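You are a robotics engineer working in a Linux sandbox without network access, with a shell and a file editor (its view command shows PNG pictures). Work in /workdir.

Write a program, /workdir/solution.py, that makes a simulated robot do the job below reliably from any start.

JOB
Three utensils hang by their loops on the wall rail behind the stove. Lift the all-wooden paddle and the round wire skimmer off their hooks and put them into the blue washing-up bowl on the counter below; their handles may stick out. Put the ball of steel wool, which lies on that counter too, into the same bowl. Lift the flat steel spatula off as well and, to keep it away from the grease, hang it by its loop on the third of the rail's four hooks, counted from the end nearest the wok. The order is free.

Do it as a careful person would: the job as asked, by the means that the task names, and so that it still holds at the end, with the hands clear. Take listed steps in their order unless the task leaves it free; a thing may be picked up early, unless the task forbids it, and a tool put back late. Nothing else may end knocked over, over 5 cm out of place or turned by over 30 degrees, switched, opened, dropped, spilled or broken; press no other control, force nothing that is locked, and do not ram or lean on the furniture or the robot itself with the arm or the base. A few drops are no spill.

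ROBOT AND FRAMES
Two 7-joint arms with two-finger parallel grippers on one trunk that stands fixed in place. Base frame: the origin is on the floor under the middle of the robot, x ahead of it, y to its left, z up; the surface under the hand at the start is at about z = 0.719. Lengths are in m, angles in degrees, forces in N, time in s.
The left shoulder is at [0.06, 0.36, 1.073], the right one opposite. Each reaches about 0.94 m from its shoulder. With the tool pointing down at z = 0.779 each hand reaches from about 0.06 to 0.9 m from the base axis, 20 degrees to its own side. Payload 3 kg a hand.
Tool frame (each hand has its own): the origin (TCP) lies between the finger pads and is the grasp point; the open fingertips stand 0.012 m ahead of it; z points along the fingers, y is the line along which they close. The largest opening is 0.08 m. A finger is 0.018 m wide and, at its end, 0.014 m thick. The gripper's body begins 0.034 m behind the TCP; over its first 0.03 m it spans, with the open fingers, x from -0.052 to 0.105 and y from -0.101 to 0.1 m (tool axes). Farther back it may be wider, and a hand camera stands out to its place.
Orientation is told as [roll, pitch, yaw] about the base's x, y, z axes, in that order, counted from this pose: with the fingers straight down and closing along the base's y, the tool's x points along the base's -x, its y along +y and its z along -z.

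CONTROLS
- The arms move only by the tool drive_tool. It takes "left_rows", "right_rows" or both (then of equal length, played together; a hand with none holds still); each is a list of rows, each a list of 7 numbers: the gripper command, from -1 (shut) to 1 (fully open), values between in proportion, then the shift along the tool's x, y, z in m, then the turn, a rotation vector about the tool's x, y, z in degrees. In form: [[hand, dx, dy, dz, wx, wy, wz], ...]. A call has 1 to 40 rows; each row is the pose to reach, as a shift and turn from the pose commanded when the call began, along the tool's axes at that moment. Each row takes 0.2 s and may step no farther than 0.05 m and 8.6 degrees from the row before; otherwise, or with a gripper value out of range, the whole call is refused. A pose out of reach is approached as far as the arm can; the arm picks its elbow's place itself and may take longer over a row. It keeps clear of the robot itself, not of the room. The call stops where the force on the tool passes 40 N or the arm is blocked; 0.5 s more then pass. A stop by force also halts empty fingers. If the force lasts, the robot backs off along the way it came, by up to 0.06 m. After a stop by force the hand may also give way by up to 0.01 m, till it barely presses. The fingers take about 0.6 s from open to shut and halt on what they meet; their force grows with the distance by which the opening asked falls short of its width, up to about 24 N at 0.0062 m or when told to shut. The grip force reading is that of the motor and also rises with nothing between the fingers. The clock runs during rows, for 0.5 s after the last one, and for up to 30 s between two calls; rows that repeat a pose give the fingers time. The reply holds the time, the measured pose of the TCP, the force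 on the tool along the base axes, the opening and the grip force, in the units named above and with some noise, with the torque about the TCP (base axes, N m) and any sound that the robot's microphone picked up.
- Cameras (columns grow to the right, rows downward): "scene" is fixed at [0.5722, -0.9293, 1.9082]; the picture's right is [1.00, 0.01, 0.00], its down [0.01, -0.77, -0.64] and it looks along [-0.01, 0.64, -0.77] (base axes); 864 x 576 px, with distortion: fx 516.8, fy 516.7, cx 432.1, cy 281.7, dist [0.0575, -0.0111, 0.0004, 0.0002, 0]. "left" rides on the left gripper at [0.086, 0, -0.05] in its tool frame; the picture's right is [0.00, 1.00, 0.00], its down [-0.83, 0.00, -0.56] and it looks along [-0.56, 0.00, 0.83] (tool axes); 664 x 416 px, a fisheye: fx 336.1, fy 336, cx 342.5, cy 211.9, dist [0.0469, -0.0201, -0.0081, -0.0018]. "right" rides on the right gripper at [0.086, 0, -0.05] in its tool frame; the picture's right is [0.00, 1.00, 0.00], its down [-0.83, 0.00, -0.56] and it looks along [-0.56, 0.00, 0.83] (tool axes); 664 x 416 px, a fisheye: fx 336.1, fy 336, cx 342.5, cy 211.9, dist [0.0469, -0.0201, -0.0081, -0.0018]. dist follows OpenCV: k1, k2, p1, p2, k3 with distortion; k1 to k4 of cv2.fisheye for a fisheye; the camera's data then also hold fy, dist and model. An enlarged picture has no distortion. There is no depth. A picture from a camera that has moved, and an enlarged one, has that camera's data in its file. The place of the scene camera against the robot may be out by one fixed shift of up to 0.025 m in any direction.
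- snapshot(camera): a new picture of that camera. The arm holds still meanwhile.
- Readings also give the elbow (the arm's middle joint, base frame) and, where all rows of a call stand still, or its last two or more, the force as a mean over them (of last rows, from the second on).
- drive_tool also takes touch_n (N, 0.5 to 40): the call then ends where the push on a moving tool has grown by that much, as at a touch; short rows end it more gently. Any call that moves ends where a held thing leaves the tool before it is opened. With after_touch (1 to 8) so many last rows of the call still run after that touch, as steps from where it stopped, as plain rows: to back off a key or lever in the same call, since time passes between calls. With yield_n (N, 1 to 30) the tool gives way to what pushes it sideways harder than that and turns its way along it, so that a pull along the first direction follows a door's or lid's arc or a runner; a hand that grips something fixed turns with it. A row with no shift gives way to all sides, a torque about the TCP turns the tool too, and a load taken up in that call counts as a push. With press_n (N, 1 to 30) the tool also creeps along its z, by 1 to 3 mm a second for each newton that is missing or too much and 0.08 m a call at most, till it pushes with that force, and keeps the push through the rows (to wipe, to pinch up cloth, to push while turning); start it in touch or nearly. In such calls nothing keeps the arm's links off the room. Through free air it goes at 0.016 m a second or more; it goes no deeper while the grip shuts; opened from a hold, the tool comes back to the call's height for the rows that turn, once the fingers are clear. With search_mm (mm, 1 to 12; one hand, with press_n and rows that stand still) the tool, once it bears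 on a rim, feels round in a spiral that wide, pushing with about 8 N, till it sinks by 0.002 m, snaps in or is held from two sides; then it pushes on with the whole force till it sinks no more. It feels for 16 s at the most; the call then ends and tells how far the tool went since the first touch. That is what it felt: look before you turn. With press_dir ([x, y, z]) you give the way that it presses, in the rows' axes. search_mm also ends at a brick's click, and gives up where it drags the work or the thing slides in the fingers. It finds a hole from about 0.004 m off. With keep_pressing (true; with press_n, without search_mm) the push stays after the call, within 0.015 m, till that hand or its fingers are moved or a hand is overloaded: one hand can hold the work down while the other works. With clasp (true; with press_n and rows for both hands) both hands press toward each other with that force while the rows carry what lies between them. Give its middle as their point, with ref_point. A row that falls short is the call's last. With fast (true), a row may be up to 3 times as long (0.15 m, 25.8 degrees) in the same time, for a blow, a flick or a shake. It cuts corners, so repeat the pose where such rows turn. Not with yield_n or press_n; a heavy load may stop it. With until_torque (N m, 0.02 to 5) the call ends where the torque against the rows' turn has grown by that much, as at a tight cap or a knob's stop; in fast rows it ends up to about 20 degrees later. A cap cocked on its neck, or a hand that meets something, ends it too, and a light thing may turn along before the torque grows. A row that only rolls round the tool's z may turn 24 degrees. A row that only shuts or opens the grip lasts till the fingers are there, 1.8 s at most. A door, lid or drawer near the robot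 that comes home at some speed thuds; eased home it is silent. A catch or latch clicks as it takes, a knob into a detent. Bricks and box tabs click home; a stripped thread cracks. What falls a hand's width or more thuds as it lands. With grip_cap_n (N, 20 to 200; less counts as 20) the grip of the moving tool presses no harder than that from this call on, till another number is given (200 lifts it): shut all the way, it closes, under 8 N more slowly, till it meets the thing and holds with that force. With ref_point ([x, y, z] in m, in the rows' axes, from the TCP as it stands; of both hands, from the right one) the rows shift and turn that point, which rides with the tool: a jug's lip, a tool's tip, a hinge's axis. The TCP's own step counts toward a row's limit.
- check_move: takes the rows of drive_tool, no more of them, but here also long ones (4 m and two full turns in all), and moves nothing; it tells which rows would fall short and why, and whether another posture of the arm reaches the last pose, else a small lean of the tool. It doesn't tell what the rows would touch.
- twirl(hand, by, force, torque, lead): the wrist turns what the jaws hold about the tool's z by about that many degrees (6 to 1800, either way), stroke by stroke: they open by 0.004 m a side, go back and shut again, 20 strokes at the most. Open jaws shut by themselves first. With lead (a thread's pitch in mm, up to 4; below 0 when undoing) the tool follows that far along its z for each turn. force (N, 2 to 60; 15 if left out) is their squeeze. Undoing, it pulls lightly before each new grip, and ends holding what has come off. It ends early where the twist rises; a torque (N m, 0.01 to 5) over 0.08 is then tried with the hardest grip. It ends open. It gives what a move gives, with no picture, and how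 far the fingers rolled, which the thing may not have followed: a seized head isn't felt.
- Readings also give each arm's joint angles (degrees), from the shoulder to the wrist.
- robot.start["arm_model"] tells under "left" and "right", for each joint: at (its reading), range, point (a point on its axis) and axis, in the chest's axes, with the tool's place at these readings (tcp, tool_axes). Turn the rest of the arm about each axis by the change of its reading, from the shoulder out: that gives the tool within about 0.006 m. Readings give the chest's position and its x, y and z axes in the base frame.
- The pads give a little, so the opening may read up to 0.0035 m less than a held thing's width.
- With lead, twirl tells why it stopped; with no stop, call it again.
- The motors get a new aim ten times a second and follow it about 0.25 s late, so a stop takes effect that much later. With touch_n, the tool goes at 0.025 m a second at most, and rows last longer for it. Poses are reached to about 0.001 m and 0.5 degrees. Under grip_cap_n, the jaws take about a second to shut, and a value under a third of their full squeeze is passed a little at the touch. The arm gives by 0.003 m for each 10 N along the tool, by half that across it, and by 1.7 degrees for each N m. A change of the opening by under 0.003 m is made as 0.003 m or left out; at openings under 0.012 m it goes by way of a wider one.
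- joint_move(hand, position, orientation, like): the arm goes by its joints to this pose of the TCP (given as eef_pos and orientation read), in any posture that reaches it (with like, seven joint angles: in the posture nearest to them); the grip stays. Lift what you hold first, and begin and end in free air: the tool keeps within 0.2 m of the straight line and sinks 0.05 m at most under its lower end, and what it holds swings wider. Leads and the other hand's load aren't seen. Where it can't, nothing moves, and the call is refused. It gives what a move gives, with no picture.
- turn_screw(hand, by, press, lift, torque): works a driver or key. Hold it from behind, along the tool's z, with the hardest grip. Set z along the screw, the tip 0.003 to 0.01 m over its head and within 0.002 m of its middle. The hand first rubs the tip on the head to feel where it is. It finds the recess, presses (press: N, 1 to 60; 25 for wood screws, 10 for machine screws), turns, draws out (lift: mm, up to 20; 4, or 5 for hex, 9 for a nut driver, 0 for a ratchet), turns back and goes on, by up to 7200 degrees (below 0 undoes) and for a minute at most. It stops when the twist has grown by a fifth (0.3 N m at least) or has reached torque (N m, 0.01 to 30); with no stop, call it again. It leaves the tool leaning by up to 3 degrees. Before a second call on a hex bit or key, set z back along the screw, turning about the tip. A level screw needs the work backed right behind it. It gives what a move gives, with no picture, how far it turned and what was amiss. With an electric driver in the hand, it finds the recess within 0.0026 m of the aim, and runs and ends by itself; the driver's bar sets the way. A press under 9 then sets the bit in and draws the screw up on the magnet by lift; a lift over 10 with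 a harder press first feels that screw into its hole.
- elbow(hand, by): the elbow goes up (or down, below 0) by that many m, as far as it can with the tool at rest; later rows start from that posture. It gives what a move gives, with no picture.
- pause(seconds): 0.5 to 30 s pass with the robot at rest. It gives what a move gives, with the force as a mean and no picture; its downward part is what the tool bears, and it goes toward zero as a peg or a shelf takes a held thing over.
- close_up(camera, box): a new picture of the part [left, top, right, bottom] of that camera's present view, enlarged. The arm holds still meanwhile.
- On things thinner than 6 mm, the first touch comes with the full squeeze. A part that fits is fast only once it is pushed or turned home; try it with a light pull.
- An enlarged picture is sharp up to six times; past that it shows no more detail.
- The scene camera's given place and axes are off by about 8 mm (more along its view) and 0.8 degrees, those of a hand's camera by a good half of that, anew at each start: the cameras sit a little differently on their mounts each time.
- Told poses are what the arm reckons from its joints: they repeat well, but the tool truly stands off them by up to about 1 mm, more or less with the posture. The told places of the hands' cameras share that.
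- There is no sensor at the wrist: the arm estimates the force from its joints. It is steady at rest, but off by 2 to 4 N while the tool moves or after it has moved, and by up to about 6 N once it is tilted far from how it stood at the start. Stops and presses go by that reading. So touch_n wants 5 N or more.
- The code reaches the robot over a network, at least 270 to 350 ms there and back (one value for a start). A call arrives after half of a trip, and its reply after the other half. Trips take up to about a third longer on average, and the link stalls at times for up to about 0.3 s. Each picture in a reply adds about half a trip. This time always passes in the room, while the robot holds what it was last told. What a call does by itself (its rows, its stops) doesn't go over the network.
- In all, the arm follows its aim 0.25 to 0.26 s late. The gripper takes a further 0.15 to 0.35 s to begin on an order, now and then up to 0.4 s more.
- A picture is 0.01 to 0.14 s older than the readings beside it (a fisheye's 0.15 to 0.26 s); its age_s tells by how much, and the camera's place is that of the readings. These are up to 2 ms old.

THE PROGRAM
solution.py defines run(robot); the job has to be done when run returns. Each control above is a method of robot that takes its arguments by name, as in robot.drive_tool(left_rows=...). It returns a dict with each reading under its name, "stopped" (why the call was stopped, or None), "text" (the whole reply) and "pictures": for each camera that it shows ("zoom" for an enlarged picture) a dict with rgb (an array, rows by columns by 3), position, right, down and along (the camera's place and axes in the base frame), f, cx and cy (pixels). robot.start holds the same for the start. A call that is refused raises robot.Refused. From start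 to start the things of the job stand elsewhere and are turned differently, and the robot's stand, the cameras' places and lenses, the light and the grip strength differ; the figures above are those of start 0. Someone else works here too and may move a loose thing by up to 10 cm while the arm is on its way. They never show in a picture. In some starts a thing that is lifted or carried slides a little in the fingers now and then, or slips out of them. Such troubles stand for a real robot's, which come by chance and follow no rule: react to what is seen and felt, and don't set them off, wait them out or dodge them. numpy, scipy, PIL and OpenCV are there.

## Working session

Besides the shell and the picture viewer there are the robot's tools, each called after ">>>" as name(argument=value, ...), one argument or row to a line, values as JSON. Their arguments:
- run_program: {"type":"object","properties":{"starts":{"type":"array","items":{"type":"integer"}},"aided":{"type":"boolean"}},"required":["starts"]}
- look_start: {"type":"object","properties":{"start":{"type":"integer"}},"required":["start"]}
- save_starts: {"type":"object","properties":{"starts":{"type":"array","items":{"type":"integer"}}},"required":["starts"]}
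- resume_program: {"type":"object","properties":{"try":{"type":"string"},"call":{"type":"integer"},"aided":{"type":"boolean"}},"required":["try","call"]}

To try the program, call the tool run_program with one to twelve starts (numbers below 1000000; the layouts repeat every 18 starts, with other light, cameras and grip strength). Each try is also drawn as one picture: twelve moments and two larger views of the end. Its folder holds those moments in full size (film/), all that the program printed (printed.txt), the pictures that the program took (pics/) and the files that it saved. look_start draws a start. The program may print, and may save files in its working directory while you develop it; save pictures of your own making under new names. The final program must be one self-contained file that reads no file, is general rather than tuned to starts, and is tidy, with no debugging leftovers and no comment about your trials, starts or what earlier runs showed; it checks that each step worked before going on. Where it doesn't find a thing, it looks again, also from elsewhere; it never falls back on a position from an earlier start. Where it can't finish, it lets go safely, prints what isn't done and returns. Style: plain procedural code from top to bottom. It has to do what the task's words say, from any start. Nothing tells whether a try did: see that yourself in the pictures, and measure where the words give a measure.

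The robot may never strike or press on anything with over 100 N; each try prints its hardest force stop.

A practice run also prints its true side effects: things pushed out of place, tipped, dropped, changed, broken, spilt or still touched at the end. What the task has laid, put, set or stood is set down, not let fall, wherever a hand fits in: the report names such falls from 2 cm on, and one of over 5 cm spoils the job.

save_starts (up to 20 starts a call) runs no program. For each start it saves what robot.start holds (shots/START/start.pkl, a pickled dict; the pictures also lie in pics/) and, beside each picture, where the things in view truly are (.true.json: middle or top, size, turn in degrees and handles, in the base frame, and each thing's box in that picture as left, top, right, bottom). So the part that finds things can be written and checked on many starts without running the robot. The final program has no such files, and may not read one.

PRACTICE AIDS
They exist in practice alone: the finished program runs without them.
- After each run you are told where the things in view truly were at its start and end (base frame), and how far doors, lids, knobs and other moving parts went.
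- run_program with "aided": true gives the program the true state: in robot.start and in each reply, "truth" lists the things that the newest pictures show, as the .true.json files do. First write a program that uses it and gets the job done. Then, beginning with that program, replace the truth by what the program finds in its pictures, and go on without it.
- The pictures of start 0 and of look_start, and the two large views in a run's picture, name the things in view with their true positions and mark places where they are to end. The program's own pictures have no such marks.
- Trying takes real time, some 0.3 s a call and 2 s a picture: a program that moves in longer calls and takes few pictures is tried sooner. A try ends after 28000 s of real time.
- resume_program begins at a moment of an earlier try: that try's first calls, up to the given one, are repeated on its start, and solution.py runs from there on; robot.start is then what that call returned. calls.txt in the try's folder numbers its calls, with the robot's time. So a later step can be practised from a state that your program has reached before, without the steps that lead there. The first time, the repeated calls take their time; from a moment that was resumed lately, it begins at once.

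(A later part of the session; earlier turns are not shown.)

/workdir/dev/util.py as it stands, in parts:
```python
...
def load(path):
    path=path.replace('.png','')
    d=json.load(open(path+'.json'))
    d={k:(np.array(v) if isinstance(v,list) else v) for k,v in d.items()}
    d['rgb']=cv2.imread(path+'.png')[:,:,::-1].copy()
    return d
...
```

>>> run_program(
  starts=[3,5,6,7,9,12,15,17],
  aided=true,
)

```text
start 3: the program ran to its end; ended at 180 s after 107 calls; force stops 0; side effects: none; picture: runs/008_start3/film.png
truly, at the start (base frame, m): wooden rice paddle middle [0.958, -0.42, 1.222], turned -90.0 degrees; washing up bowl middle [0.67, -0.361, 0.794], turned 0.0 degrees; noodle skimmer middle [0.959, -0.29, 1.21], turned -90.0 degrees; steel scourer middle [0.437, -0.111, 0.737], turned 17.0 degrees; wok spatula middle [0.958, -0.16, 1.217], turned -90.0 degrees; utensil peg three top [0.958, -0.42, 1.383], turned -90.0 degrees
truly, at the end (base frame, m): wooden rice paddle middle [0.69, -0.401, 0.801], turned -87.0 degrees; washing up bowl middle [0.67, -0.361, 0.794], turned 0.0 degrees; noodle skimmer middle [0.697, -0.321, 0.806], turned -93.0 degrees; steel scourer middle [0.702, -0.363, 0.741], turned 17.0 degrees; wok spatula middle [0.96, -0.42, 1.217], turned -90.0 degrees; utensil peg three top [0.958, -0.42, 1.383], turned -90.0 degrees; extractor fan switch middle [0.959, -0.39, 1.55], turned to -10.0 degrees (shut -10.0, open 10.0)
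truly, parts that move: extractor fan switch turns from -10 (shut) to 10 (open) degrees: -10 at the start, -10 to -10 on the way, -10 at the end; right ring knob turns from 0 (shut) to 160 (open) degrees: -0 at the start, -0 to -0 on the way, -0 at the end; left ring knob turns from 0 (shut) to 160 (open) degrees: -0 at the start, -0 to -0 on the way, -0 at the end; stove cupboard right door turns from 0 (shut) to 105 (open) degrees: 0 at the start, 0 to 0 on the way, 0 at the end

start 5: the program ran to its end; ended at 176 s after 107 calls; force stops 0; side effects: none; picture: runs/008_start5/film.png
truly, at the start (base frame, m): wooden rice paddle middle [0.908, -0.37, 1.222], turned -90.0 degrees; washing up bowl middle [0.627, -0.314, 0.794], turned 179.0 degrees; noodle skimmer middle [0.909, -0.24, 1.21], turned -90.0 degrees; steel scourer middle [0.39, -0.15, 0.737], turned -1.0 degrees; wok spatula middle [0.908, -0.11, 1.217], turned -90.0 degrees; utensil peg three top [0.908, -0.37, 1.383], turned -90.0 degrees
truly, at the end (base frame, m): wooden rice paddle middle [0.645, -0.354, 0.801], turned -88.0 degrees; washing up bowl middle [0.627, -0.314, 0.794], turned 179.0 degrees; noodle skimmer middle [0.659, -0.274, 0.807], turned -94.0 degrees; steel scourer middle [0.662, -0.313, 0.741], turned -13.0 degrees; wok spatula middle [0.908, -0.369, 1.217], turned -90.0 degrees; utensil peg three top [0.908, -0.37, 1.383], turned -90.0 degrees; extractor fan switch middle [0.909, -0.34, 1.55], turned to -10.0 degrees (shut -10.0, open 10.0)
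truly, parts that move: extractor fan switch turns from -10 (shut) to 10 (open) degrees: -10 at the start, -10 to -10 on the way, -10 at the end; right ring knob turns from 0 (shut) to 160 (open) degrees: -0 at the start, -0 to -0 on the way, -0 at the end; stove cupboard right door turns from 0 (shut) to 105 (open) degrees: 0 at the start, 0 to 0 on the way, 0 at the end

start 6: the program ran to its end; ended at 162 s after 99 calls; force stops 0; side effects: wok spatula is still touched; picture: runs/008_start6/film.png
truly, at the start (base frame, m): wooden rice paddle middle [0.858, -0.37, 1.222], turned -90.0 degrees; washing up bowl middle [0.585, -0.335, 0.794], turned -2.0 degrees; noodle skimmer middle [0.859, -0.24, 1.21], turned -90.0 degrees; steel scourer middle [0.334, -0.227, 0.737], turned 99.0 degrees; wok spatula middle [0.858, -0.11, 1.217], turned -90.0 degrees; utensil peg three top [0.858, -0.37, 1.383], turned -90.0 degrees
truly, at the end (base frame, m): wooden rice paddle middle [0.602, -0.377, 0.8], turned -90.0 degrees; washing up bowl middle [0.588, -0.336, 0.794], turned -3.0 degrees; noodle skimmer middle [0.621, -0.299, 0.807], turned -96.0 degrees; steel scourer middle [0.395, -0.252, 0.737], turned 109.0 degrees; wok spatula middle [0.764, -0.369, 1.238], turned -90.0 degrees; utensil peg three top [0.858, -0.37, 1.383], turned -90.0 degrees; extractor fan switch middle [0.859, -0.34, 1.55], turned to -10.0 degrees (shut -10.0, open 10.0)
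truly, parts that move: extractor fan switch turns from -10 (shut) to 10 (open) degrees: -10 at the start, -10 to -10 on the way, -10 at the end; right ring knob turns from 0 (shut) to 160 (open) degrees: -0 at the start, -0 to -0 on the way, -0 at the end; stove cupboard right door turns from 0 (shut) to 105 (open) degrees: 0 at the start, 0 to 0 on the way, 0 at the end

start 7: the program ran to its end; ended at 183 s after 109 calls; force stops 0; side effects: none; picture: runs/008_start7/film.png
truly, at the start (base frame, m): wooden rice paddle middle [0.858, -0.42, 1.222], turned -90.0 degrees; washing up bowl middle [0.57, -0.499, 0.794], turned 0.0 degrees; noodle skimmer middle [0.859, -0.29, 1.21], turned -90.0 degrees; steel scourer middle [0.312, -0.279, 0.737], turned 179.0 degrees; wok spatula middle [0.858, -0.16, 1.217], turned -90.0 degrees; utensil peg three top [0.858, -0.42, 1.383], turned -90.0 degrees
truly, at the end (base frame, m): wooden rice paddle middle [0.59, -0.54, 0.801], turned -87.0 degrees; washing up bowl middle [0.57, -0.499, 0.794], turned 0.0 degrees; noodle skimmer middle [0.6, -0.46, 0.807], turned -93.0 degrees; steel scourer middle [0.608, -0.5, 0.741], turned 173.0 degrees; wok spatula middle [0.858, -0.42, 1.217], turned -90.0 degrees; utensil peg three top [0.858, -0.42, 1.383], turned -90.0 degrees; extractor fan switch middle [0.859, -0.39, 1.55], turned to -10.0 degrees (shut -10.0, open 10.0)
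truly, parts that move: extractor fan switch turns from -10 (shut) to 10 (open) degrees: -10 at the start, -10 to -10 on the way, -10 at the end; right ring knob turns from 0 (shut) to 160 (open) degrees: -0 at the start, -0 to -0 on the way, -0 at the end; stove cupboard right door turns from 0 (shut) to 105 (open) degrees: 0 at the start, 0 to 0 on the way, 0 at the end

start 9: the program ran to its end; ended at 189 s after 117 calls; force stops 0; side effects: none; picture: runs/008_start9/film.png
truly, at the start (base frame, m): wooden rice paddle middle [0.858, -0.42, 1.222], turned -90.0 degrees; washing up bowl middle [0.627, -0.44, 0.794], turned 4.0 degrees; noodle skimmer middle [0.859, -0.29, 1.21], turned -90.0 degrees; steel scourer middle [0.319, -0.142, 0.737], turned -99.0 degrees; wok spatula middle [0.858, -0.16, 1.217], turned -90.0 degrees; utensil peg three top [0.858, -0.42, 1.383], turned -90.0 degrees
truly, at the end (base frame, m): wooden rice paddle middle [0.649, -0.479, 0.801], turned -83.0 degrees; washing up bowl middle [0.627, -0.44, 0.794], turned 4.0 degrees; noodle skimmer middle [0.655, -0.398, 0.807], turned -89.0 degrees; steel scourer middle [0.693, -0.445, 0.741], turned 132.0 degrees; wok spatula middle [0.859, -0.42, 1.217], turned -90.0 degrees; utensil peg three top [0.858, -0.42, 1.383], turned -90.0 degrees; extractor fan switch middle [0.859, -0.39, 1.55], turned to -10.0 degrees (shut -10.0, open 10.0)
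truly, parts that move: extractor fan switch turns from -10 (shut) to 10 (open) degrees: -10 at the start, -10 to -10 on the way, -10 at the end; right ring knob turns from 0 (shut) to 160 (open) degrees: -0 at the start, -0 to -0 on the way, -0 at the end; stove cupboard right door turns from 0 (shut) to 105 (open) degrees: 0 at the start, 0 to 0 on the way, 0 at the end; left ring knob turns from 0 (shut) to 160 (open) degrees: -0 at the start, -0 to -0 on the way, -0 at the end

start 12: the program ran to its end; ended at 179 s after 107 calls; force stops 0; side effects: none; picture: runs/008_start12/film.png
truly, at the start (base frame, m): wooden rice paddle middle [0.908, -0.37, 1.222], turned -90.0 degrees; washing up bowl middle [0.641, -0.406, 0.794], turned 105.0 degrees; noodle skimmer middle [0.909, -0.24, 1.21], turned -90.0 degrees; steel scourer middle [0.396, -0.116, 0.737], turned -11.0 degrees; wok spatula middle [0.908, -0.11, 1.217], turned -90.0 degrees; utensil peg three top [0.908, -0.37, 1.383], turned -90.0 degrees
truly, at the end (base frame, m): wooden rice paddle middle [0.675, -0.438, 0.811], turned -71.0 degrees; washing up bowl middle [0.641, -0.406, 0.794], turned 105.0 degrees; noodle skimmer middle [0.675, -0.356, 0.817], turned -78.0 degrees; steel scourer middle [0.674, -0.396, 0.741], turned 1.0 degrees; wok spatula middle [0.905, -0.37, 1.217], turned -90.0 degrees; utensil peg three top [0.908, -0.37, 1.383], turned -90.0 degrees; extractor fan switch middle [0.909, -0.34, 1.55], turned to -10.0 degrees (shut -10.0, open 10.0)
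truly, parts that move: extractor fan switch turns from -10 (shut) to 10 (open) degrees: -10 at the start, -10 to -10 on the way, -10 at the end; right ring knob turns from 0 (shut) to 160 (open) degrees: -0 at the start, -0 to -0 on the way, -0 at the end; stove cupboard right door turns from 0 (shut) to 105 (open) degrees: 0 at the start, 0 to 0 on the way, 0 at the end

start 15: the program ran to its end; ended at 187 s after 106 calls; force stops 0; side effects: none; picture: runs/008_start15/film.png
truly, at the start (base frame, m): wooden rice paddle middle [0.858, -0.42, 1.222], turned -90.0 degrees; washing up bowl middle [0.54, -0.472, 0.794], turned -89.0 degrees; noodle skimmer middle [0.859, -0.29, 1.21], turned -90.0 degrees; steel scourer middle [0.319, -0.178, 0.737], turned -124.0 degrees; wok spatula middle [0.858, -0.16, 1.217], turned -90.0 degrees; utensil peg three top [0.858, -0.42, 1.383], turned -90.0 degrees
truly, at the end (base frame, m): wooden rice paddle middle [0.574, -0.511, 0.814], turned -86.0 degrees; washing up bowl middle [0.54, -0.472, 0.794], turned -89.0 degrees; noodle skimmer middle [0.573, -0.431, 0.813], turned -93.0 degrees; steel scourer middle [0.573, -0.471, 0.741], turned -122.0 degrees; wok spatula middle [0.858, -0.42, 1.217], turned -90.0 degrees; utensil peg three top [0.858, -0.42, 1.383], turned -90.0 degrees; extractor fan switch middle [0.859, -0.39, 1.55], turned to -10.0 degrees (shut -10.0, open 10.0)
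truly, parts that move: extractor fan switch turns from -10 (shut) to 10 (open) degrees: -10 at the start, -10 to -10 on the way, -10 at the end; right ring knob turns from 0 (shut) to 160 (open) degrees: -0 at the start, -0 to -0 on the way, -0 at the end; stove cupboard right door turns from 0 (shut) to 105 (open) degrees: 0 at the start, 0 to 0 on the way, 0 at the end

start 17: the program ran to its end; ended at 184 s after 118 calls; force stops 0; side effects: none; picture: runs/008_start17/film.png
truly, at the start (base frame, m): wooden rice paddle middle [0.908, -0.37, 1.222], turned -90.0 degrees; washing up bowl middle [0.692, -0.382, 0.794], turned 96.0 degrees; noodle skimmer middle [0.909, -0.24, 1.21], turned -90.0 degrees; steel scourer middle [0.428, -0.31, 0.737], turned -94.0 degrees; wok spatula middle [0.908, -0.11, 1.217], turned -90.0 degrees; utensil peg three top [0.908, -0.37, 1.383], turned -90.0 degrees
truly, at the end (base frame, m): wooden rice paddle middle [0.721, -0.421, 0.811], turned -81.0 degrees; washing up bowl middle [0.692, -0.382, 0.794], turned 96.0 degrees; noodle skimmer middle [0.721, -0.339, 0.813], turned -88.0 degrees; steel scourer middle [0.729, -0.378, 0.741], turned -94.0 degrees; wok spatula middle [0.909, -0.37, 1.217], turned -90.0 degrees; utensil peg three top [0.908, -0.37, 1.383], turned -90.0 degrees; extractor fan switch middle [0.909, -0.34, 1.55], turned to -10.0 degrees (shut -10.0, open 10.0)
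truly, parts that move: extractor fan switch turns from -10 (shut) to 10 (open) degrees: -10 at the start, -10 to -10 on the way, -10 at the end; right ring knob turns from 0 (shut) to 160 (open) degrees: -0 at the start, -0 to -0 on the way, -0 at the end; stove cupboard right door turns from 0 (shut) to 105 (open) degrees: 0 at the start, 0 to 0 on the way, 0 at the end
```

```bash
cd /workdir; for s in 6 9; do echo == $s; cut -c1-210 runs/008_start$s/log.txt | sed -n '8,200p' | grep -v "^pre\|^look" | sed 's/ T \[[^]]*\]//' | ( [ $s = 9 ] && head -32 || cat ) ; done
```

```text
== 6
over t 27.9 [0.3597, -0.2695, 1.0803] [0.0, 9.9, 0.1] F [2.4, 0.7, 0.1] gap 0.0799 0.1 q [-8.3, -39.7, 20.5, 150.0, 14.4, 78.4, 2.4] stop None
above t 31.1 [0.3542, -0.2266, 0.9603] [-0.3, 10.1, 0.1] F [2.0, 2.4, 0.1] gap 0.0799 0.0 q [-16.0, -31.6, 40.8, 159.1, 26.9, 59.2, 1.7] stop None
       scourer [0.334, -0.227, 0.737] yaw 99.0 tilt 0 in hand [-0.0189  0.0005  0.2234]
-30 right hand would fall short: row 1 (row 1: joint 4 at its end (1 is at the shoulder); short by 0.074 m and 18.0 degrees; another posture of the arm reaches the last pose)
-20 every row is in reach
       scourer [0.334, -0.227, 0.737] yaw 99.0 tilt 0 in hand [-0.0011 -0.0005  0.0857]
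at t 40.3 [0.3305, -0.2273, 0.7415] [-0.1, -19.9, -0.2] F [-0.6, 1.5, 0.1] gap 0.0799 0.1 q [-54.8, -57.9, 126.8, 159.9, 133.5, 32.3, -48.3] stop None
       scourer [0.334, -0.227, 0.737] yaw 99.0 tilt 0 in hand [-0.0018  0.0003  0.0054]
       scourer [0.334, -0.226, 0.737] yaw 101.0 tilt 3 in hand [-0.0017  0.0013  0.0059]
up t 46.3 [0.3253, -0.2273, 0.9164] [0.1, -4.7, -0.1] F [-0.8, 1.4, -1.1] gap 0.0373 43.1 q [-70.6, 6.4, 103.9, 145.7, 163.9, -32.9, -133.4] stop None
       scourer [0.328, -0.226, 0.91] yaw 100.0 tilt 15 in hand [-0.0022  0.0013  0.0066]
       scourer [0.331, -0.23, 0.911] yaw 100.0 tilt 15 in hand [-0.0025  0.0005  0.0064]
   bowl [0.585, -0.335, 0.794] -2.0
       scourer [0.342, -0.234, 0.912] yaw 101.0 tilt 15 in hand [-0.0023  0.0012  0.0064]
in t 53.3 [0.3794, -0.2502, 0.8923] [0.5, -5.7, -0.2] F [0.6, 1.8, -1.6] gap 0.0373 42.4 q [-42.2, 16.4, 71.9, 141.4, 145.6, -32.7, -122.5] stop stopped in row 12 (right hand): the force o
       scourer [0.382, -0.249, 0.887] yaw 101.0 tilt 14 in hand [-0.0021  0.0012  0.0055]
       scourer [0.395, -0.252, 0.737] yaw 109.0 tilt 0 in hand [-0.     -0.0031  0.1561]
       scourer [0.395, -0.252, 0.737] yaw 109.0 tilt 0 in hand [0.0313 0.0046 0.1712]
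at t 66.8 [0.8579, -0.3702, 1.2905] [-0.5, -80.3, 0.1] F [-3.0, -0.6, 1.2] gap 0.0597 0.2 q [-11.5, 23.9, 19.8, 90.6, 30.1, -16.7, -35.8] stop None
       paddle [0.858, -0.37, 1.222] yaw -90.0 tilt 0 in hand [0.0676 0.0003 0.0117]
off t 79.8 [0.7641, -0.3702, 1.3366] [0.1, -43.8, -0.2] F [-3.2, 2.1, -1.1] gap 0.0182 44.3 q [25.1, 5.0, -27.4, 91.3, 4.8, 40.5, -3.5] stop None
       paddle [0.724, -0.369, 1.278] yaw -90.0 tilt 34 in hand [0.0695 0.001  0.0145]
       paddle [0.547, -0.335, 1.13] yaw -90.0 tilt 74 in hand [0.069  0.0005 0.0191]
   bowl [0.588, -0.336, 0.794] -3.0
       paddle [0.605, -0.377, 0.831] yaw -90.0 tilt 57 in hand [0.0678 0.0004 0.02  ]
in t 88.6 [0.6648, -0.3775, 0.8392] [-0.1, -16.1, -0.1] F [0.3, 1.6, 2.1] gap 0.0182 45.1 q [14.9, 27.8, -14.0, 125.3, 25.3, 12.6, -20.5] stop None
       paddle [0.603, -0.377, 0.805] yaw -90.0 tilt 62 in hand [0.0689 0.0004 0.0157]
       paddle [0.602, -0.377, 0.8] yaw -90.0 tilt 64 in hand [ 0.0712 -0.      0.0195]
       paddle [0.602, -0.377, 0.8] yaw -90.0 tilt 64 in hand [-0.0668 -0.04    0.3135]
       bowl [0.588, -0.336, 0.794] yaw -3.0 tilt 0 in hand [-0.0549  0.0011  0.3226]
at t 102.5 [0.8585, -0.241, 1.2904] [-0.1, -80.1, 0.1] F [-3.5, 1.6, 0.0] gap 0.0601 0.0 q [-23.8, 27.9, 37.5, 78.0, -107.5, 13.2, 93.0] stop None
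       skimmer [0.859, -0.242, 1.21] yaw -90.0 tilt 1 in hand [ 0.0792 -0.0012  0.0143]
off t 115.7 [0.7648, -0.24, 1.336] [-0.2, -43.6, -0.1] F [-0.8, -0.8, -2.8] gap 0.0182 44.7 q [-46.9, 15.6, 67.0, 86.2, -33.3, 47.4, 27.9] stop None
       skimmer [0.716, -0.24, 1.271] yaw -90.0 tilt 37 in hand [ 0.0802 -0.      0.0134]
       skimmer [0.539, -0.338, 1.131] yaw -89.0 tilt 77 in hand [ 0.0795 -0.0002  0.0179]
   bowl [0.588, -0.336, 0.794] -3.0
       skimmer [0.62, -0.298, 0.839] yaw -96.0 tilt 61 in hand [ 0.0788 -0.0006  0.0192]
in t 124.2 [0.6905, -0.3056, 0.8503] [-0.1, -16.9, -6.2] F [1.1, 2.6, -1.4] gap 0.0182 45.2 q [-30.8, 35.0, 34.4, 116.8, -53.4, 24.6, 49.6] stop None
       skimmer [0.621, -0.298, 0.809] yaw -96.0 tilt 61 in hand [0.0789 0.0001 0.0192]
       skimmer [0.621, -0.299, 0.807] yaw -96.0 tilt 62 in hand [ 0.0795 -0.0007  0.0211]
       skimmer [0.621, -0.299, 0.807] yaw -96.0 tilt 62 in hand [-0.0831  0.0357  0.3019]
       bowl [0.588, -0.336, 0.794] yaw -3.0 tilt 0 in hand [-0.0545 -0.0015  0.3226]
at t 137.7 [0.8584, -0.1102, 1.2781] [0.5, -80.0, 8.5] F [-2.7, 2.3, -0.6] gap 0.0601 0.1 q [-12.3, 35.2, 38.2, 70.6, -106.0, 14.7, 87.4] stop None
       spatula [0.858, -0.11, 1.217] yaw -90.0 tilt 0 in hand [0.0603 0.0002 0.0104]
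off t 151.1 [0.7576, -0.11, 1.3268] [7.5, -44.1, 2.1] F [-0.9, 2.2, 0.1] gap 0.0182 45.4 q [-32.2, 22.9, 66.2, 81.7, -39.7, 47.4, 35.1] stop None
       spatula [0.724, -0.109, 1.271] yaw -90.0 tilt 32 in hand [0.0629 0.     0.0169]
front t 155.0 [0.7574, -0.3705, 1.3273] [7.8, -44.0, 1.7] F [-1.5, 0.2, -0.4] gap 0.0182 45.0 q [-77.5, 24.5, 89.1, 93.2, -24.7, 42.2, 8.2] stop None
       spatula [0.724, -0.369, 1.271] yaw -90.0 tilt 32 in hand [0.063  0.     0.0173]
   ring [-0.0279  0.0004  0.0113] [-1.7, 1.5, 3.1] stopped in row 8 (right hand): the force on the tool changed by as much as was asked; the commanded pose now lies on the row's line, as far along as the tool g
       spatula [0.764, -0.368, 1.238] yaw -90.0 tilt 21 in hand [0.0626 0.0002 0.0188]
ABORT
== 9
over t 26.3 [0.36, -0.27, 1.0799] [0.1, 9.9, 0.0] F [0.0, 1.7, 0.4] gap 0.08 0.0 q [-8.7, -39.8, 20.8, 150.0, 14.7, 78.4, 2.2] stop None
above t 29.5 [0.3388, -0.142, 0.9603] [-0.3, 10.0, -0.2] F [-0.2, -0.3, 0.8] gap 0.08 0.0 q [-7.8, -26.7, 44.9, 154.7, 28.3, 57.5, 14.5] stop None
       scourer [0.319, -0.142, 0.737] yaw -99.0 tilt 0 in hand [-0.0188  0.0008  0.2233]
-30 every row is in reach
       scourer [0.319, -0.142, 0.737] yaw -99.0 tilt 0 in hand [ 0.0002 -0.0009  0.086 ]
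at t 38.0 [0.3099, -0.1411, 0.7533] [-0.3, -30.1, 0.1] F [-1.0, -0.4, 0.9] gap 0.08 0.1 q [-74.0, -43.1, 138.8, 169.3, 4.3, -32.5, 71.5] stop None
       scourer [0.319, -0.142, 0.737] yaw -99.0 tilt 0 in hand [ 0.0003 -0.0008  0.0187]
       scourer [0.326, -0.142, 0.737] yaw -93.0 tilt 2 in hand [-0.0055 -0.0005  0.0219]
up t 41.4 [0.2836, -0.1426, 0.7978] [0.3, -29.6, 0.2] F [-0.2, -0.5, -0.8] gap 0.0 27.2 q [-78.8, -24.7, 153.0, 173.9, 38.6, -29.2, 40.8] stop stopped in row 2 (right hand): the held thin
       scourer [0.34, -0.106, 0.75] yaw 102.0 tilt 65 in hand [-0.0255  0.036   0.0697]
above t 48.4 [0.3621, -0.1042, 0.9597] [-0.1, 10.1, -0.2] F [-1.0, 1.7, 1.4] gap 0.0796 0.0 q [17.6, -13.0, 20.7, 148.6, 13.4, 52.4, 28.7] stop None
       scourer [0.342, -0.104, 0.751] yaw 107.0 tilt 65 in hand [-1.64e-02  1.00e-04  2.09e-01]
-30 every row is in reach
       scourer [0.342, -0.104, 0.751] yaw 107.0 tilt 65 in hand [-0.0064  0.      0.074 ]
at t 58.4 [0.3378, -0.1045, 0.7445] [0.0, -29.7, 0.1] F [-0.4, 0.2, 2.3] gap 0.0796 0.1 q [-43.8, -65.9, 128.5, 147.4, 124.4, 20.8, -22.5] stop stopped in row 6 (right hand): the force on
       scourer [0.342, -0.104, 0.751] yaw 108.0 tilt 64 in hand [-0.0069  0.0005 -0.0036]
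       scourer [0.343, -0.103, 0.751] yaw 111.0 tilt 61 in hand [-0.008   0.0012 -0.0028]
up t 62.8 [0.3383, -0.1043, 0.95] [0.2, -0.1, 0.0] F [0.4, -0.6, -0.6] gap 0.035 31.4 q [-20.9, -40.9, 67.2, 154.9, 47.9, 54.7, 7.6] stop None
       scourer [0.346, -0.103, 0.953] yaw 139.0 tilt 40 in hand [-0.0077  0.0013 -0.003 ]
       scourer [0.637, -0.439, 1.099] yaw 145.0 tilt 34 in hand [-0.0085  0.0019 -0.0021]
   bowl [0.627, -0.44, 0.794] 4.0
       scourer [0.669, -0.435, 0.794] yaw 134.0 tilt 48 in hand [-0.0074  0.0016 -0.0025]
in t 72.8 [0.6621, -0.4372, 0.7517] [-0.1, -12.0, 3.9] F [-0.4, -1.2, 1.6] gap 0.035 31.0 q [-36.8, 44.4, 24.8, 116.0, -48.5, 16.4, 22.0] stop stopped in row 10 (right hand): the force on t
       scourer [0.669, -0.435, 0.756] yaw 135.0 tilt 48 in hand [-0.0078  0.0017 -0.0027]
       scourer [0.693, -0.445, 0.741] yaw 132.0 tilt 0 in hand [-0.0279 -0.0097  0.0167]
       scourer [0.693, -0.445, 0.741] yaw 132.0 tilt 0 in hand [ 0.0354 -0.01    0.3076]
at t 85.4 [0.8585, -0.4201, 1.2907] [0.1, -79.8, -0.1] F [1.5, -1.7, -2.7] gap 0.06 0.1 q [-3.9, 24.8, 8.8, 74.6, 99.7, -4.8, -102.6] stop None
       paddle [0.857, -0.421, 1.222] yaw -90.0 tilt 0 in hand [ 0.0676 -0.0011  0.0112]
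off t 97.8 [0.7642, -0.4211, 1.3348] [0.3, -44.3, -0.2] F [0.4, -1.0, -0.9] gap 0.0182 35.4 q [26.6, 5.9, -34.0, 91.0, 11.8, 40.4, -11.8] stop None
       paddle [0.724, -0.421, 1.279] yaw -90.0 tilt 35 in hand [ 0.0677 -0.0001  0.0119]
       paddle [0.589, -0.441, 1.139] yaw -90.0 tilt 80 in hand [ 0.0673 -0.0008  0.012 ]
   bowl [0.627, -0.44, 0.794] 4.0
```

```bash
cd /workdir; for s in 3 5 7 9 12 15 17; do echo == $s; python3 - <<EOF
import re,numpy as np
last={}
for l in open('runs/008_start$s/log.txt'):
    m=re.match(r'\s+(\w+) (\[.*?\]) yaw (\S+) tilt (\S+) in hand \[(.*)\]',l)
    if m:
        v=np.array(m[5].split(),float); last.setdefault(m[1],[]).append(v)
for k in ('scourer','paddle','skimmer','spatula'):
    print(k,' '.join('(%d,%d,%d)'%tuple(v*1000) for v in last[k] if abs(v[2])<0.05 and abs(v[1])<0.02))
EOF
done; grep -h refused runs/008*/log.txt | sort | uniq -c
```

```text
== 3
scourer (-1,0,6) (-1,0,6) (-1,0,5) (-1,0,5) (-1,-1,5) (-2,-1,5) (5,-1,11)
paddle (66,0,10) (66,0,10) (66,0,10) (66,0,11) (66,0,10) (67,0,18)
skimmer (79,0,14) (79,0,14) (79,0,14) (78,0,14) (78,0,14) (82,0,20)
spatula (61,0,11) (61,0,11) (60,0,11) (60,0,11) (60,0,12)
== 5
scourer (-1,0,6) (-1,0,6) (0,0,7) (0,0,9) (0,0,10) (0,0,9) (3,1,13)
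paddle (66,1,12) (66,0,13) (66,0,12) (66,0,12) (67,0,13) (68,0,19)
skimmer (79,2,14) (79,1,15) (77,0,18) (77,0,23) (78,1,19) (78,1,21)
spatula (59,2,10) (59,1,10) (59,1,11) (59,1,10) (59,1,10)
== 7
scourer (-2,0,3) (-2,0,3) (-2,0,4) (-2,0,4) (-2,0,4) (-2,0,4) (-2,-1,4)
paddle (67,0,11) (68,0,11) (67,0,17) (64,0,22) (66,0,14) (67,0,19)
skimmer (78,0,13) (78,0,13) (79,0,13) (78,0,17) (79,-1,17) (80,0,21)
spatula (60,-1,9) (61,-1,9) (61,0,9) (60,0,8) (60,0,10)
== 9
scourer (0,0,18) (-5,0,21) (-6,0,-3) (-8,1,-2) (-7,1,-3) (-8,1,-2) (-7,1,-2) (-7,1,-2) (-27,-9,16)
paddle (67,-1,11) (67,0,11) (67,0,12) (66,0,15) (67,0,14) (67,0,19)
skimmer (79,0,14) (78,0,14) (78,0,15) (77,0,20) (79,0,19) (79,0,21)
spatula (59,0,9) (60,0,10) (60,0,10) (60,0,9) (59,0,10)
== 12
scourer (0,0,5) (0,1,5) (-1,0,5) (-1,0,5) (-2,0,5) (-2,0,6) (2,1,12)
paddle (66,1,10) (67,1,10) (67,1,10) (67,0,11) (66,0,11) (77,1,15)
skimmer (78,2,15) (78,1,14) (76,0,26) (75,0,31) (79,0,20) (79,0,20)
spatula (59,1,9) (60,1,9) (60,1,15) (60,0,15) (61,0,13)
== 15
scourer (0,0,6) (0,0,6) (-1,0,6) (-1,0,6) (-1,0,6) (0,0,6) (5,0,12)
paddle (66,0,12) (67,0,12) (67,0,18) (66,0,18) (67,0,15) (68,0,14)
skimmer (79,0,14) (79,0,13) (79,0,18) (78,0,18) (78,0,18) (92,0,20)
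spatula (60,0,10) (60,0,10) (60,0,10) (60,0,10) (60,0,10)
== 17
scourer (-2,0,5) (-3,0,5) (-2,0,5) (-2,0,5) (-2,0,4) (-2,0,4) (-2,0,4)
paddle (66,0,11) (66,0,11) (67,0,11) (67,0,11) (67,0,11) (77,0,15)
skimmer (78,0,14) (79,0,13) (80,0,13) (79,0,13) (79,0,14) (92,0,20)
spatula (59,0,10) (60,0,9) (60,0,10) (59,0,10) (59,0,10)
      4 refused it found no way there; nothing moved
```

```bash
cd /workdir; grep -B1 -A1 refused runs/008*/log.txt | cut -c1-200 | head -8; grep -h "^at\|^up" runs/008_start{3,5,7,12,15,17}/log.txt | awk '$5+0<0.6 || 1' | grep -v "1\.2[0-9]*\]" | sed 's/ F \[.*gap/ gap/' | cut -c1-150; cd dev; python3 - <<'EOF'
import pickle,numpy as np,cv2
rows=[]
for s in (6,9,12,15):
    st,SH=pickle.load(open(f'../runs/008_start{s}/shots.pkl','rb'))
    a=[x for x in SH if x[0]=='survey'][1][1]['rgb']; b=[x for x in SH if x[0]=='leftzoom1'][0][1]['rgb']; b=cv2.resize(b,(416,416))
    im=np.hstack([a[:,100:620],b]); f=cv2.GaussianBlur(im.astype(np.float32),(0,0),0.8)
    w=(f[...,0]-f[...,1])/(f.sum(2)+20)
    rows.append(np.hstack([im[:,:,::-1],cv2.applyColorMap(np.clip(w*255/0.3,0,255).astype(np.uint8),cv2.COLORMAP_TURBO)])[:330])
cv2.imwrite('../pics/a.png',np.vstack(rows))
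EOF
```

```text
runs/008_start12/log.txt-fine t 18.9 [0.7747, -0.2401, 1.2968] [-0.2, -77.9, 0.4] F [-2.2, -1.0, -4.4] T [-0.21, -0.38, 0.39] gap 0.08 0.1 q [41.2, 13.7, -23.2, 100.4, 63.3, -18.7, -52.7] stop None
runs/008_start12/log.txt:refused it found no way there; nothing moved
runs/008_start12/log.txt-fine t 23.0 [0.7858, -0.2401, 1.439] [0.1, -38.4, -0.1] F [-1.1, -1.6, -3.3] T [0.06, -0.38, 0.3] gap 0.08 0.1 q [29.5, 39.8, -59.1, 27.2, 39.3, 83.9, 1.7] stop None
--
runs/008_start17/log.txt-fine t 17.9 [0.7751, -0.2407, 1.2966] [-0.8, -77.9, 0.9] F [2.0, 2.4, -2.0] T [0.08, 0.02, -0.37] gap 0.08 0.1 q [44.1, 13.9, -26.8, 101.1, 61.1, -18.3, -49.8] stop None
runs/008_start17/log.txt:refused it found no way there; nothing moved
runs/008_start17/log.txt-fine t 21.9 [0.7853, -0.24, 1.4388] [-0.1, -38.3, -0.2] F [-0.2, 0.0, -0.9] T [0.04, 0.21, -0.06] gap 0.08 0.0 q [30.0, 39.6, -59.4, 27.6, 39.0, 83.8, 1.7] stop None
--
at t 42.7 [0.4328, -0.1112, 0.742] [0.0, -29.9, -0.3] gap 0.0799 0.0 q [90.3, 50.0, -48.7, 150.8, -21.2, -27.7, 80.0] stop None
up t 47.0 [0.4343, -0.1111, 0.9497] [-0.1, 0.2, 0.2] gap 0.0391 28.3 q [106.7, -19.4, -74.2, 144.1, -26.8, 44.8, 53.0] stop None
at t 41.9 [0.3859, -0.15, 0.7417] [-0.1, -29.6, 0.2] gap 0.0801 0.0 q [-51.4, -70.5, 126.2, 147.7, 131.5, 27.9, -35.6] stop None
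up t 46.1 [0.3874, -0.1507, 0.9505] [0.0, 0.0, -0.1] gap 0.0385 37.9 q [-34.9, -42.3, 70.5, 152.6, 49.7, 56.4, -3.5] stop None
at t 40.4 [0.3097, -0.2788, 0.7409] [0.0, -0.4, -0.3] gap 0.08 0.2 q [-84.1, -35.8, 130.5, 162.3, 105.1, 27.0, -54.1] stop None
up t 45.0 [0.3097, -0.2791, 0.9511] [0.2, 0.3, 0.3] gap 0.0402 26.2 q [-34.8, -77.0, 63.2, 171.5, 61.8, 81.3, -27.5] stop None
at t 44.0 [0.3925, -0.116, 0.7415] [0.1, -29.9, 0.0] gap 0.08 0.1 q [-53.0, -69.5, 126.3, 143.3, 126.2, 24.5, -30.8] stop None
up t 48.8 [0.3929, -0.1159, 0.9504] [-0.2, 0.2, -0.2] gap 0.0418 19.0 q [-37.2, -40.5, 75.0, 148.2, 48.8, 56.3, 0.9] stop None
at t 40.9 [0.3153, -0.1777, 0.7418] [-0.2, -29.6, 0.1] gap 0.0801 0.1 q [-39.5, -66.4, 130.9, 156.6, 139.1, 25.5, -33.2] stop None
up t 46.1 [0.3159, -0.1783, 0.9499] [-0.1, 0.1, -0.1] gap 0.0384 37.0 q [-22.4, -60.3, 64.8, 164.0, 57.9, 68.0, -6.6] stop None
at t 39.5 [0.4259, -0.3098, 0.7567] [-0.1, -0.4, 0.0] gap 0.08 0.0 q [6.6, 19.4, 0.1, 158.3, -5.1, 1.9, 11.7] stop stopped in row 6 (right hand): the 
up t 43.1 [0.4248, -0.3103, 0.9495] [0.0, 0.1, -0.1] gap 0.0 33.1 q [3.5, -19.9, 4.7, 159.8, 2.4, 40.1, 6.1] stop None
at t 54.5 [0.4021, -0.3936, 0.742] [0.2, -0.2, 0.2] gap 0.0798 0.0 q [-6.6, 21.7, 0.1, 161.4, -2.8, -3.2, -3.9] stop None
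up t 58.6 [0.4021, -0.3942, 0.9492] [0.2, -0.2, 0.2] gap 0.0376 43.3 q [-9.4, -24.7, 4.2, 164.2, 3.0, 40.4, -8.1] stop None
```

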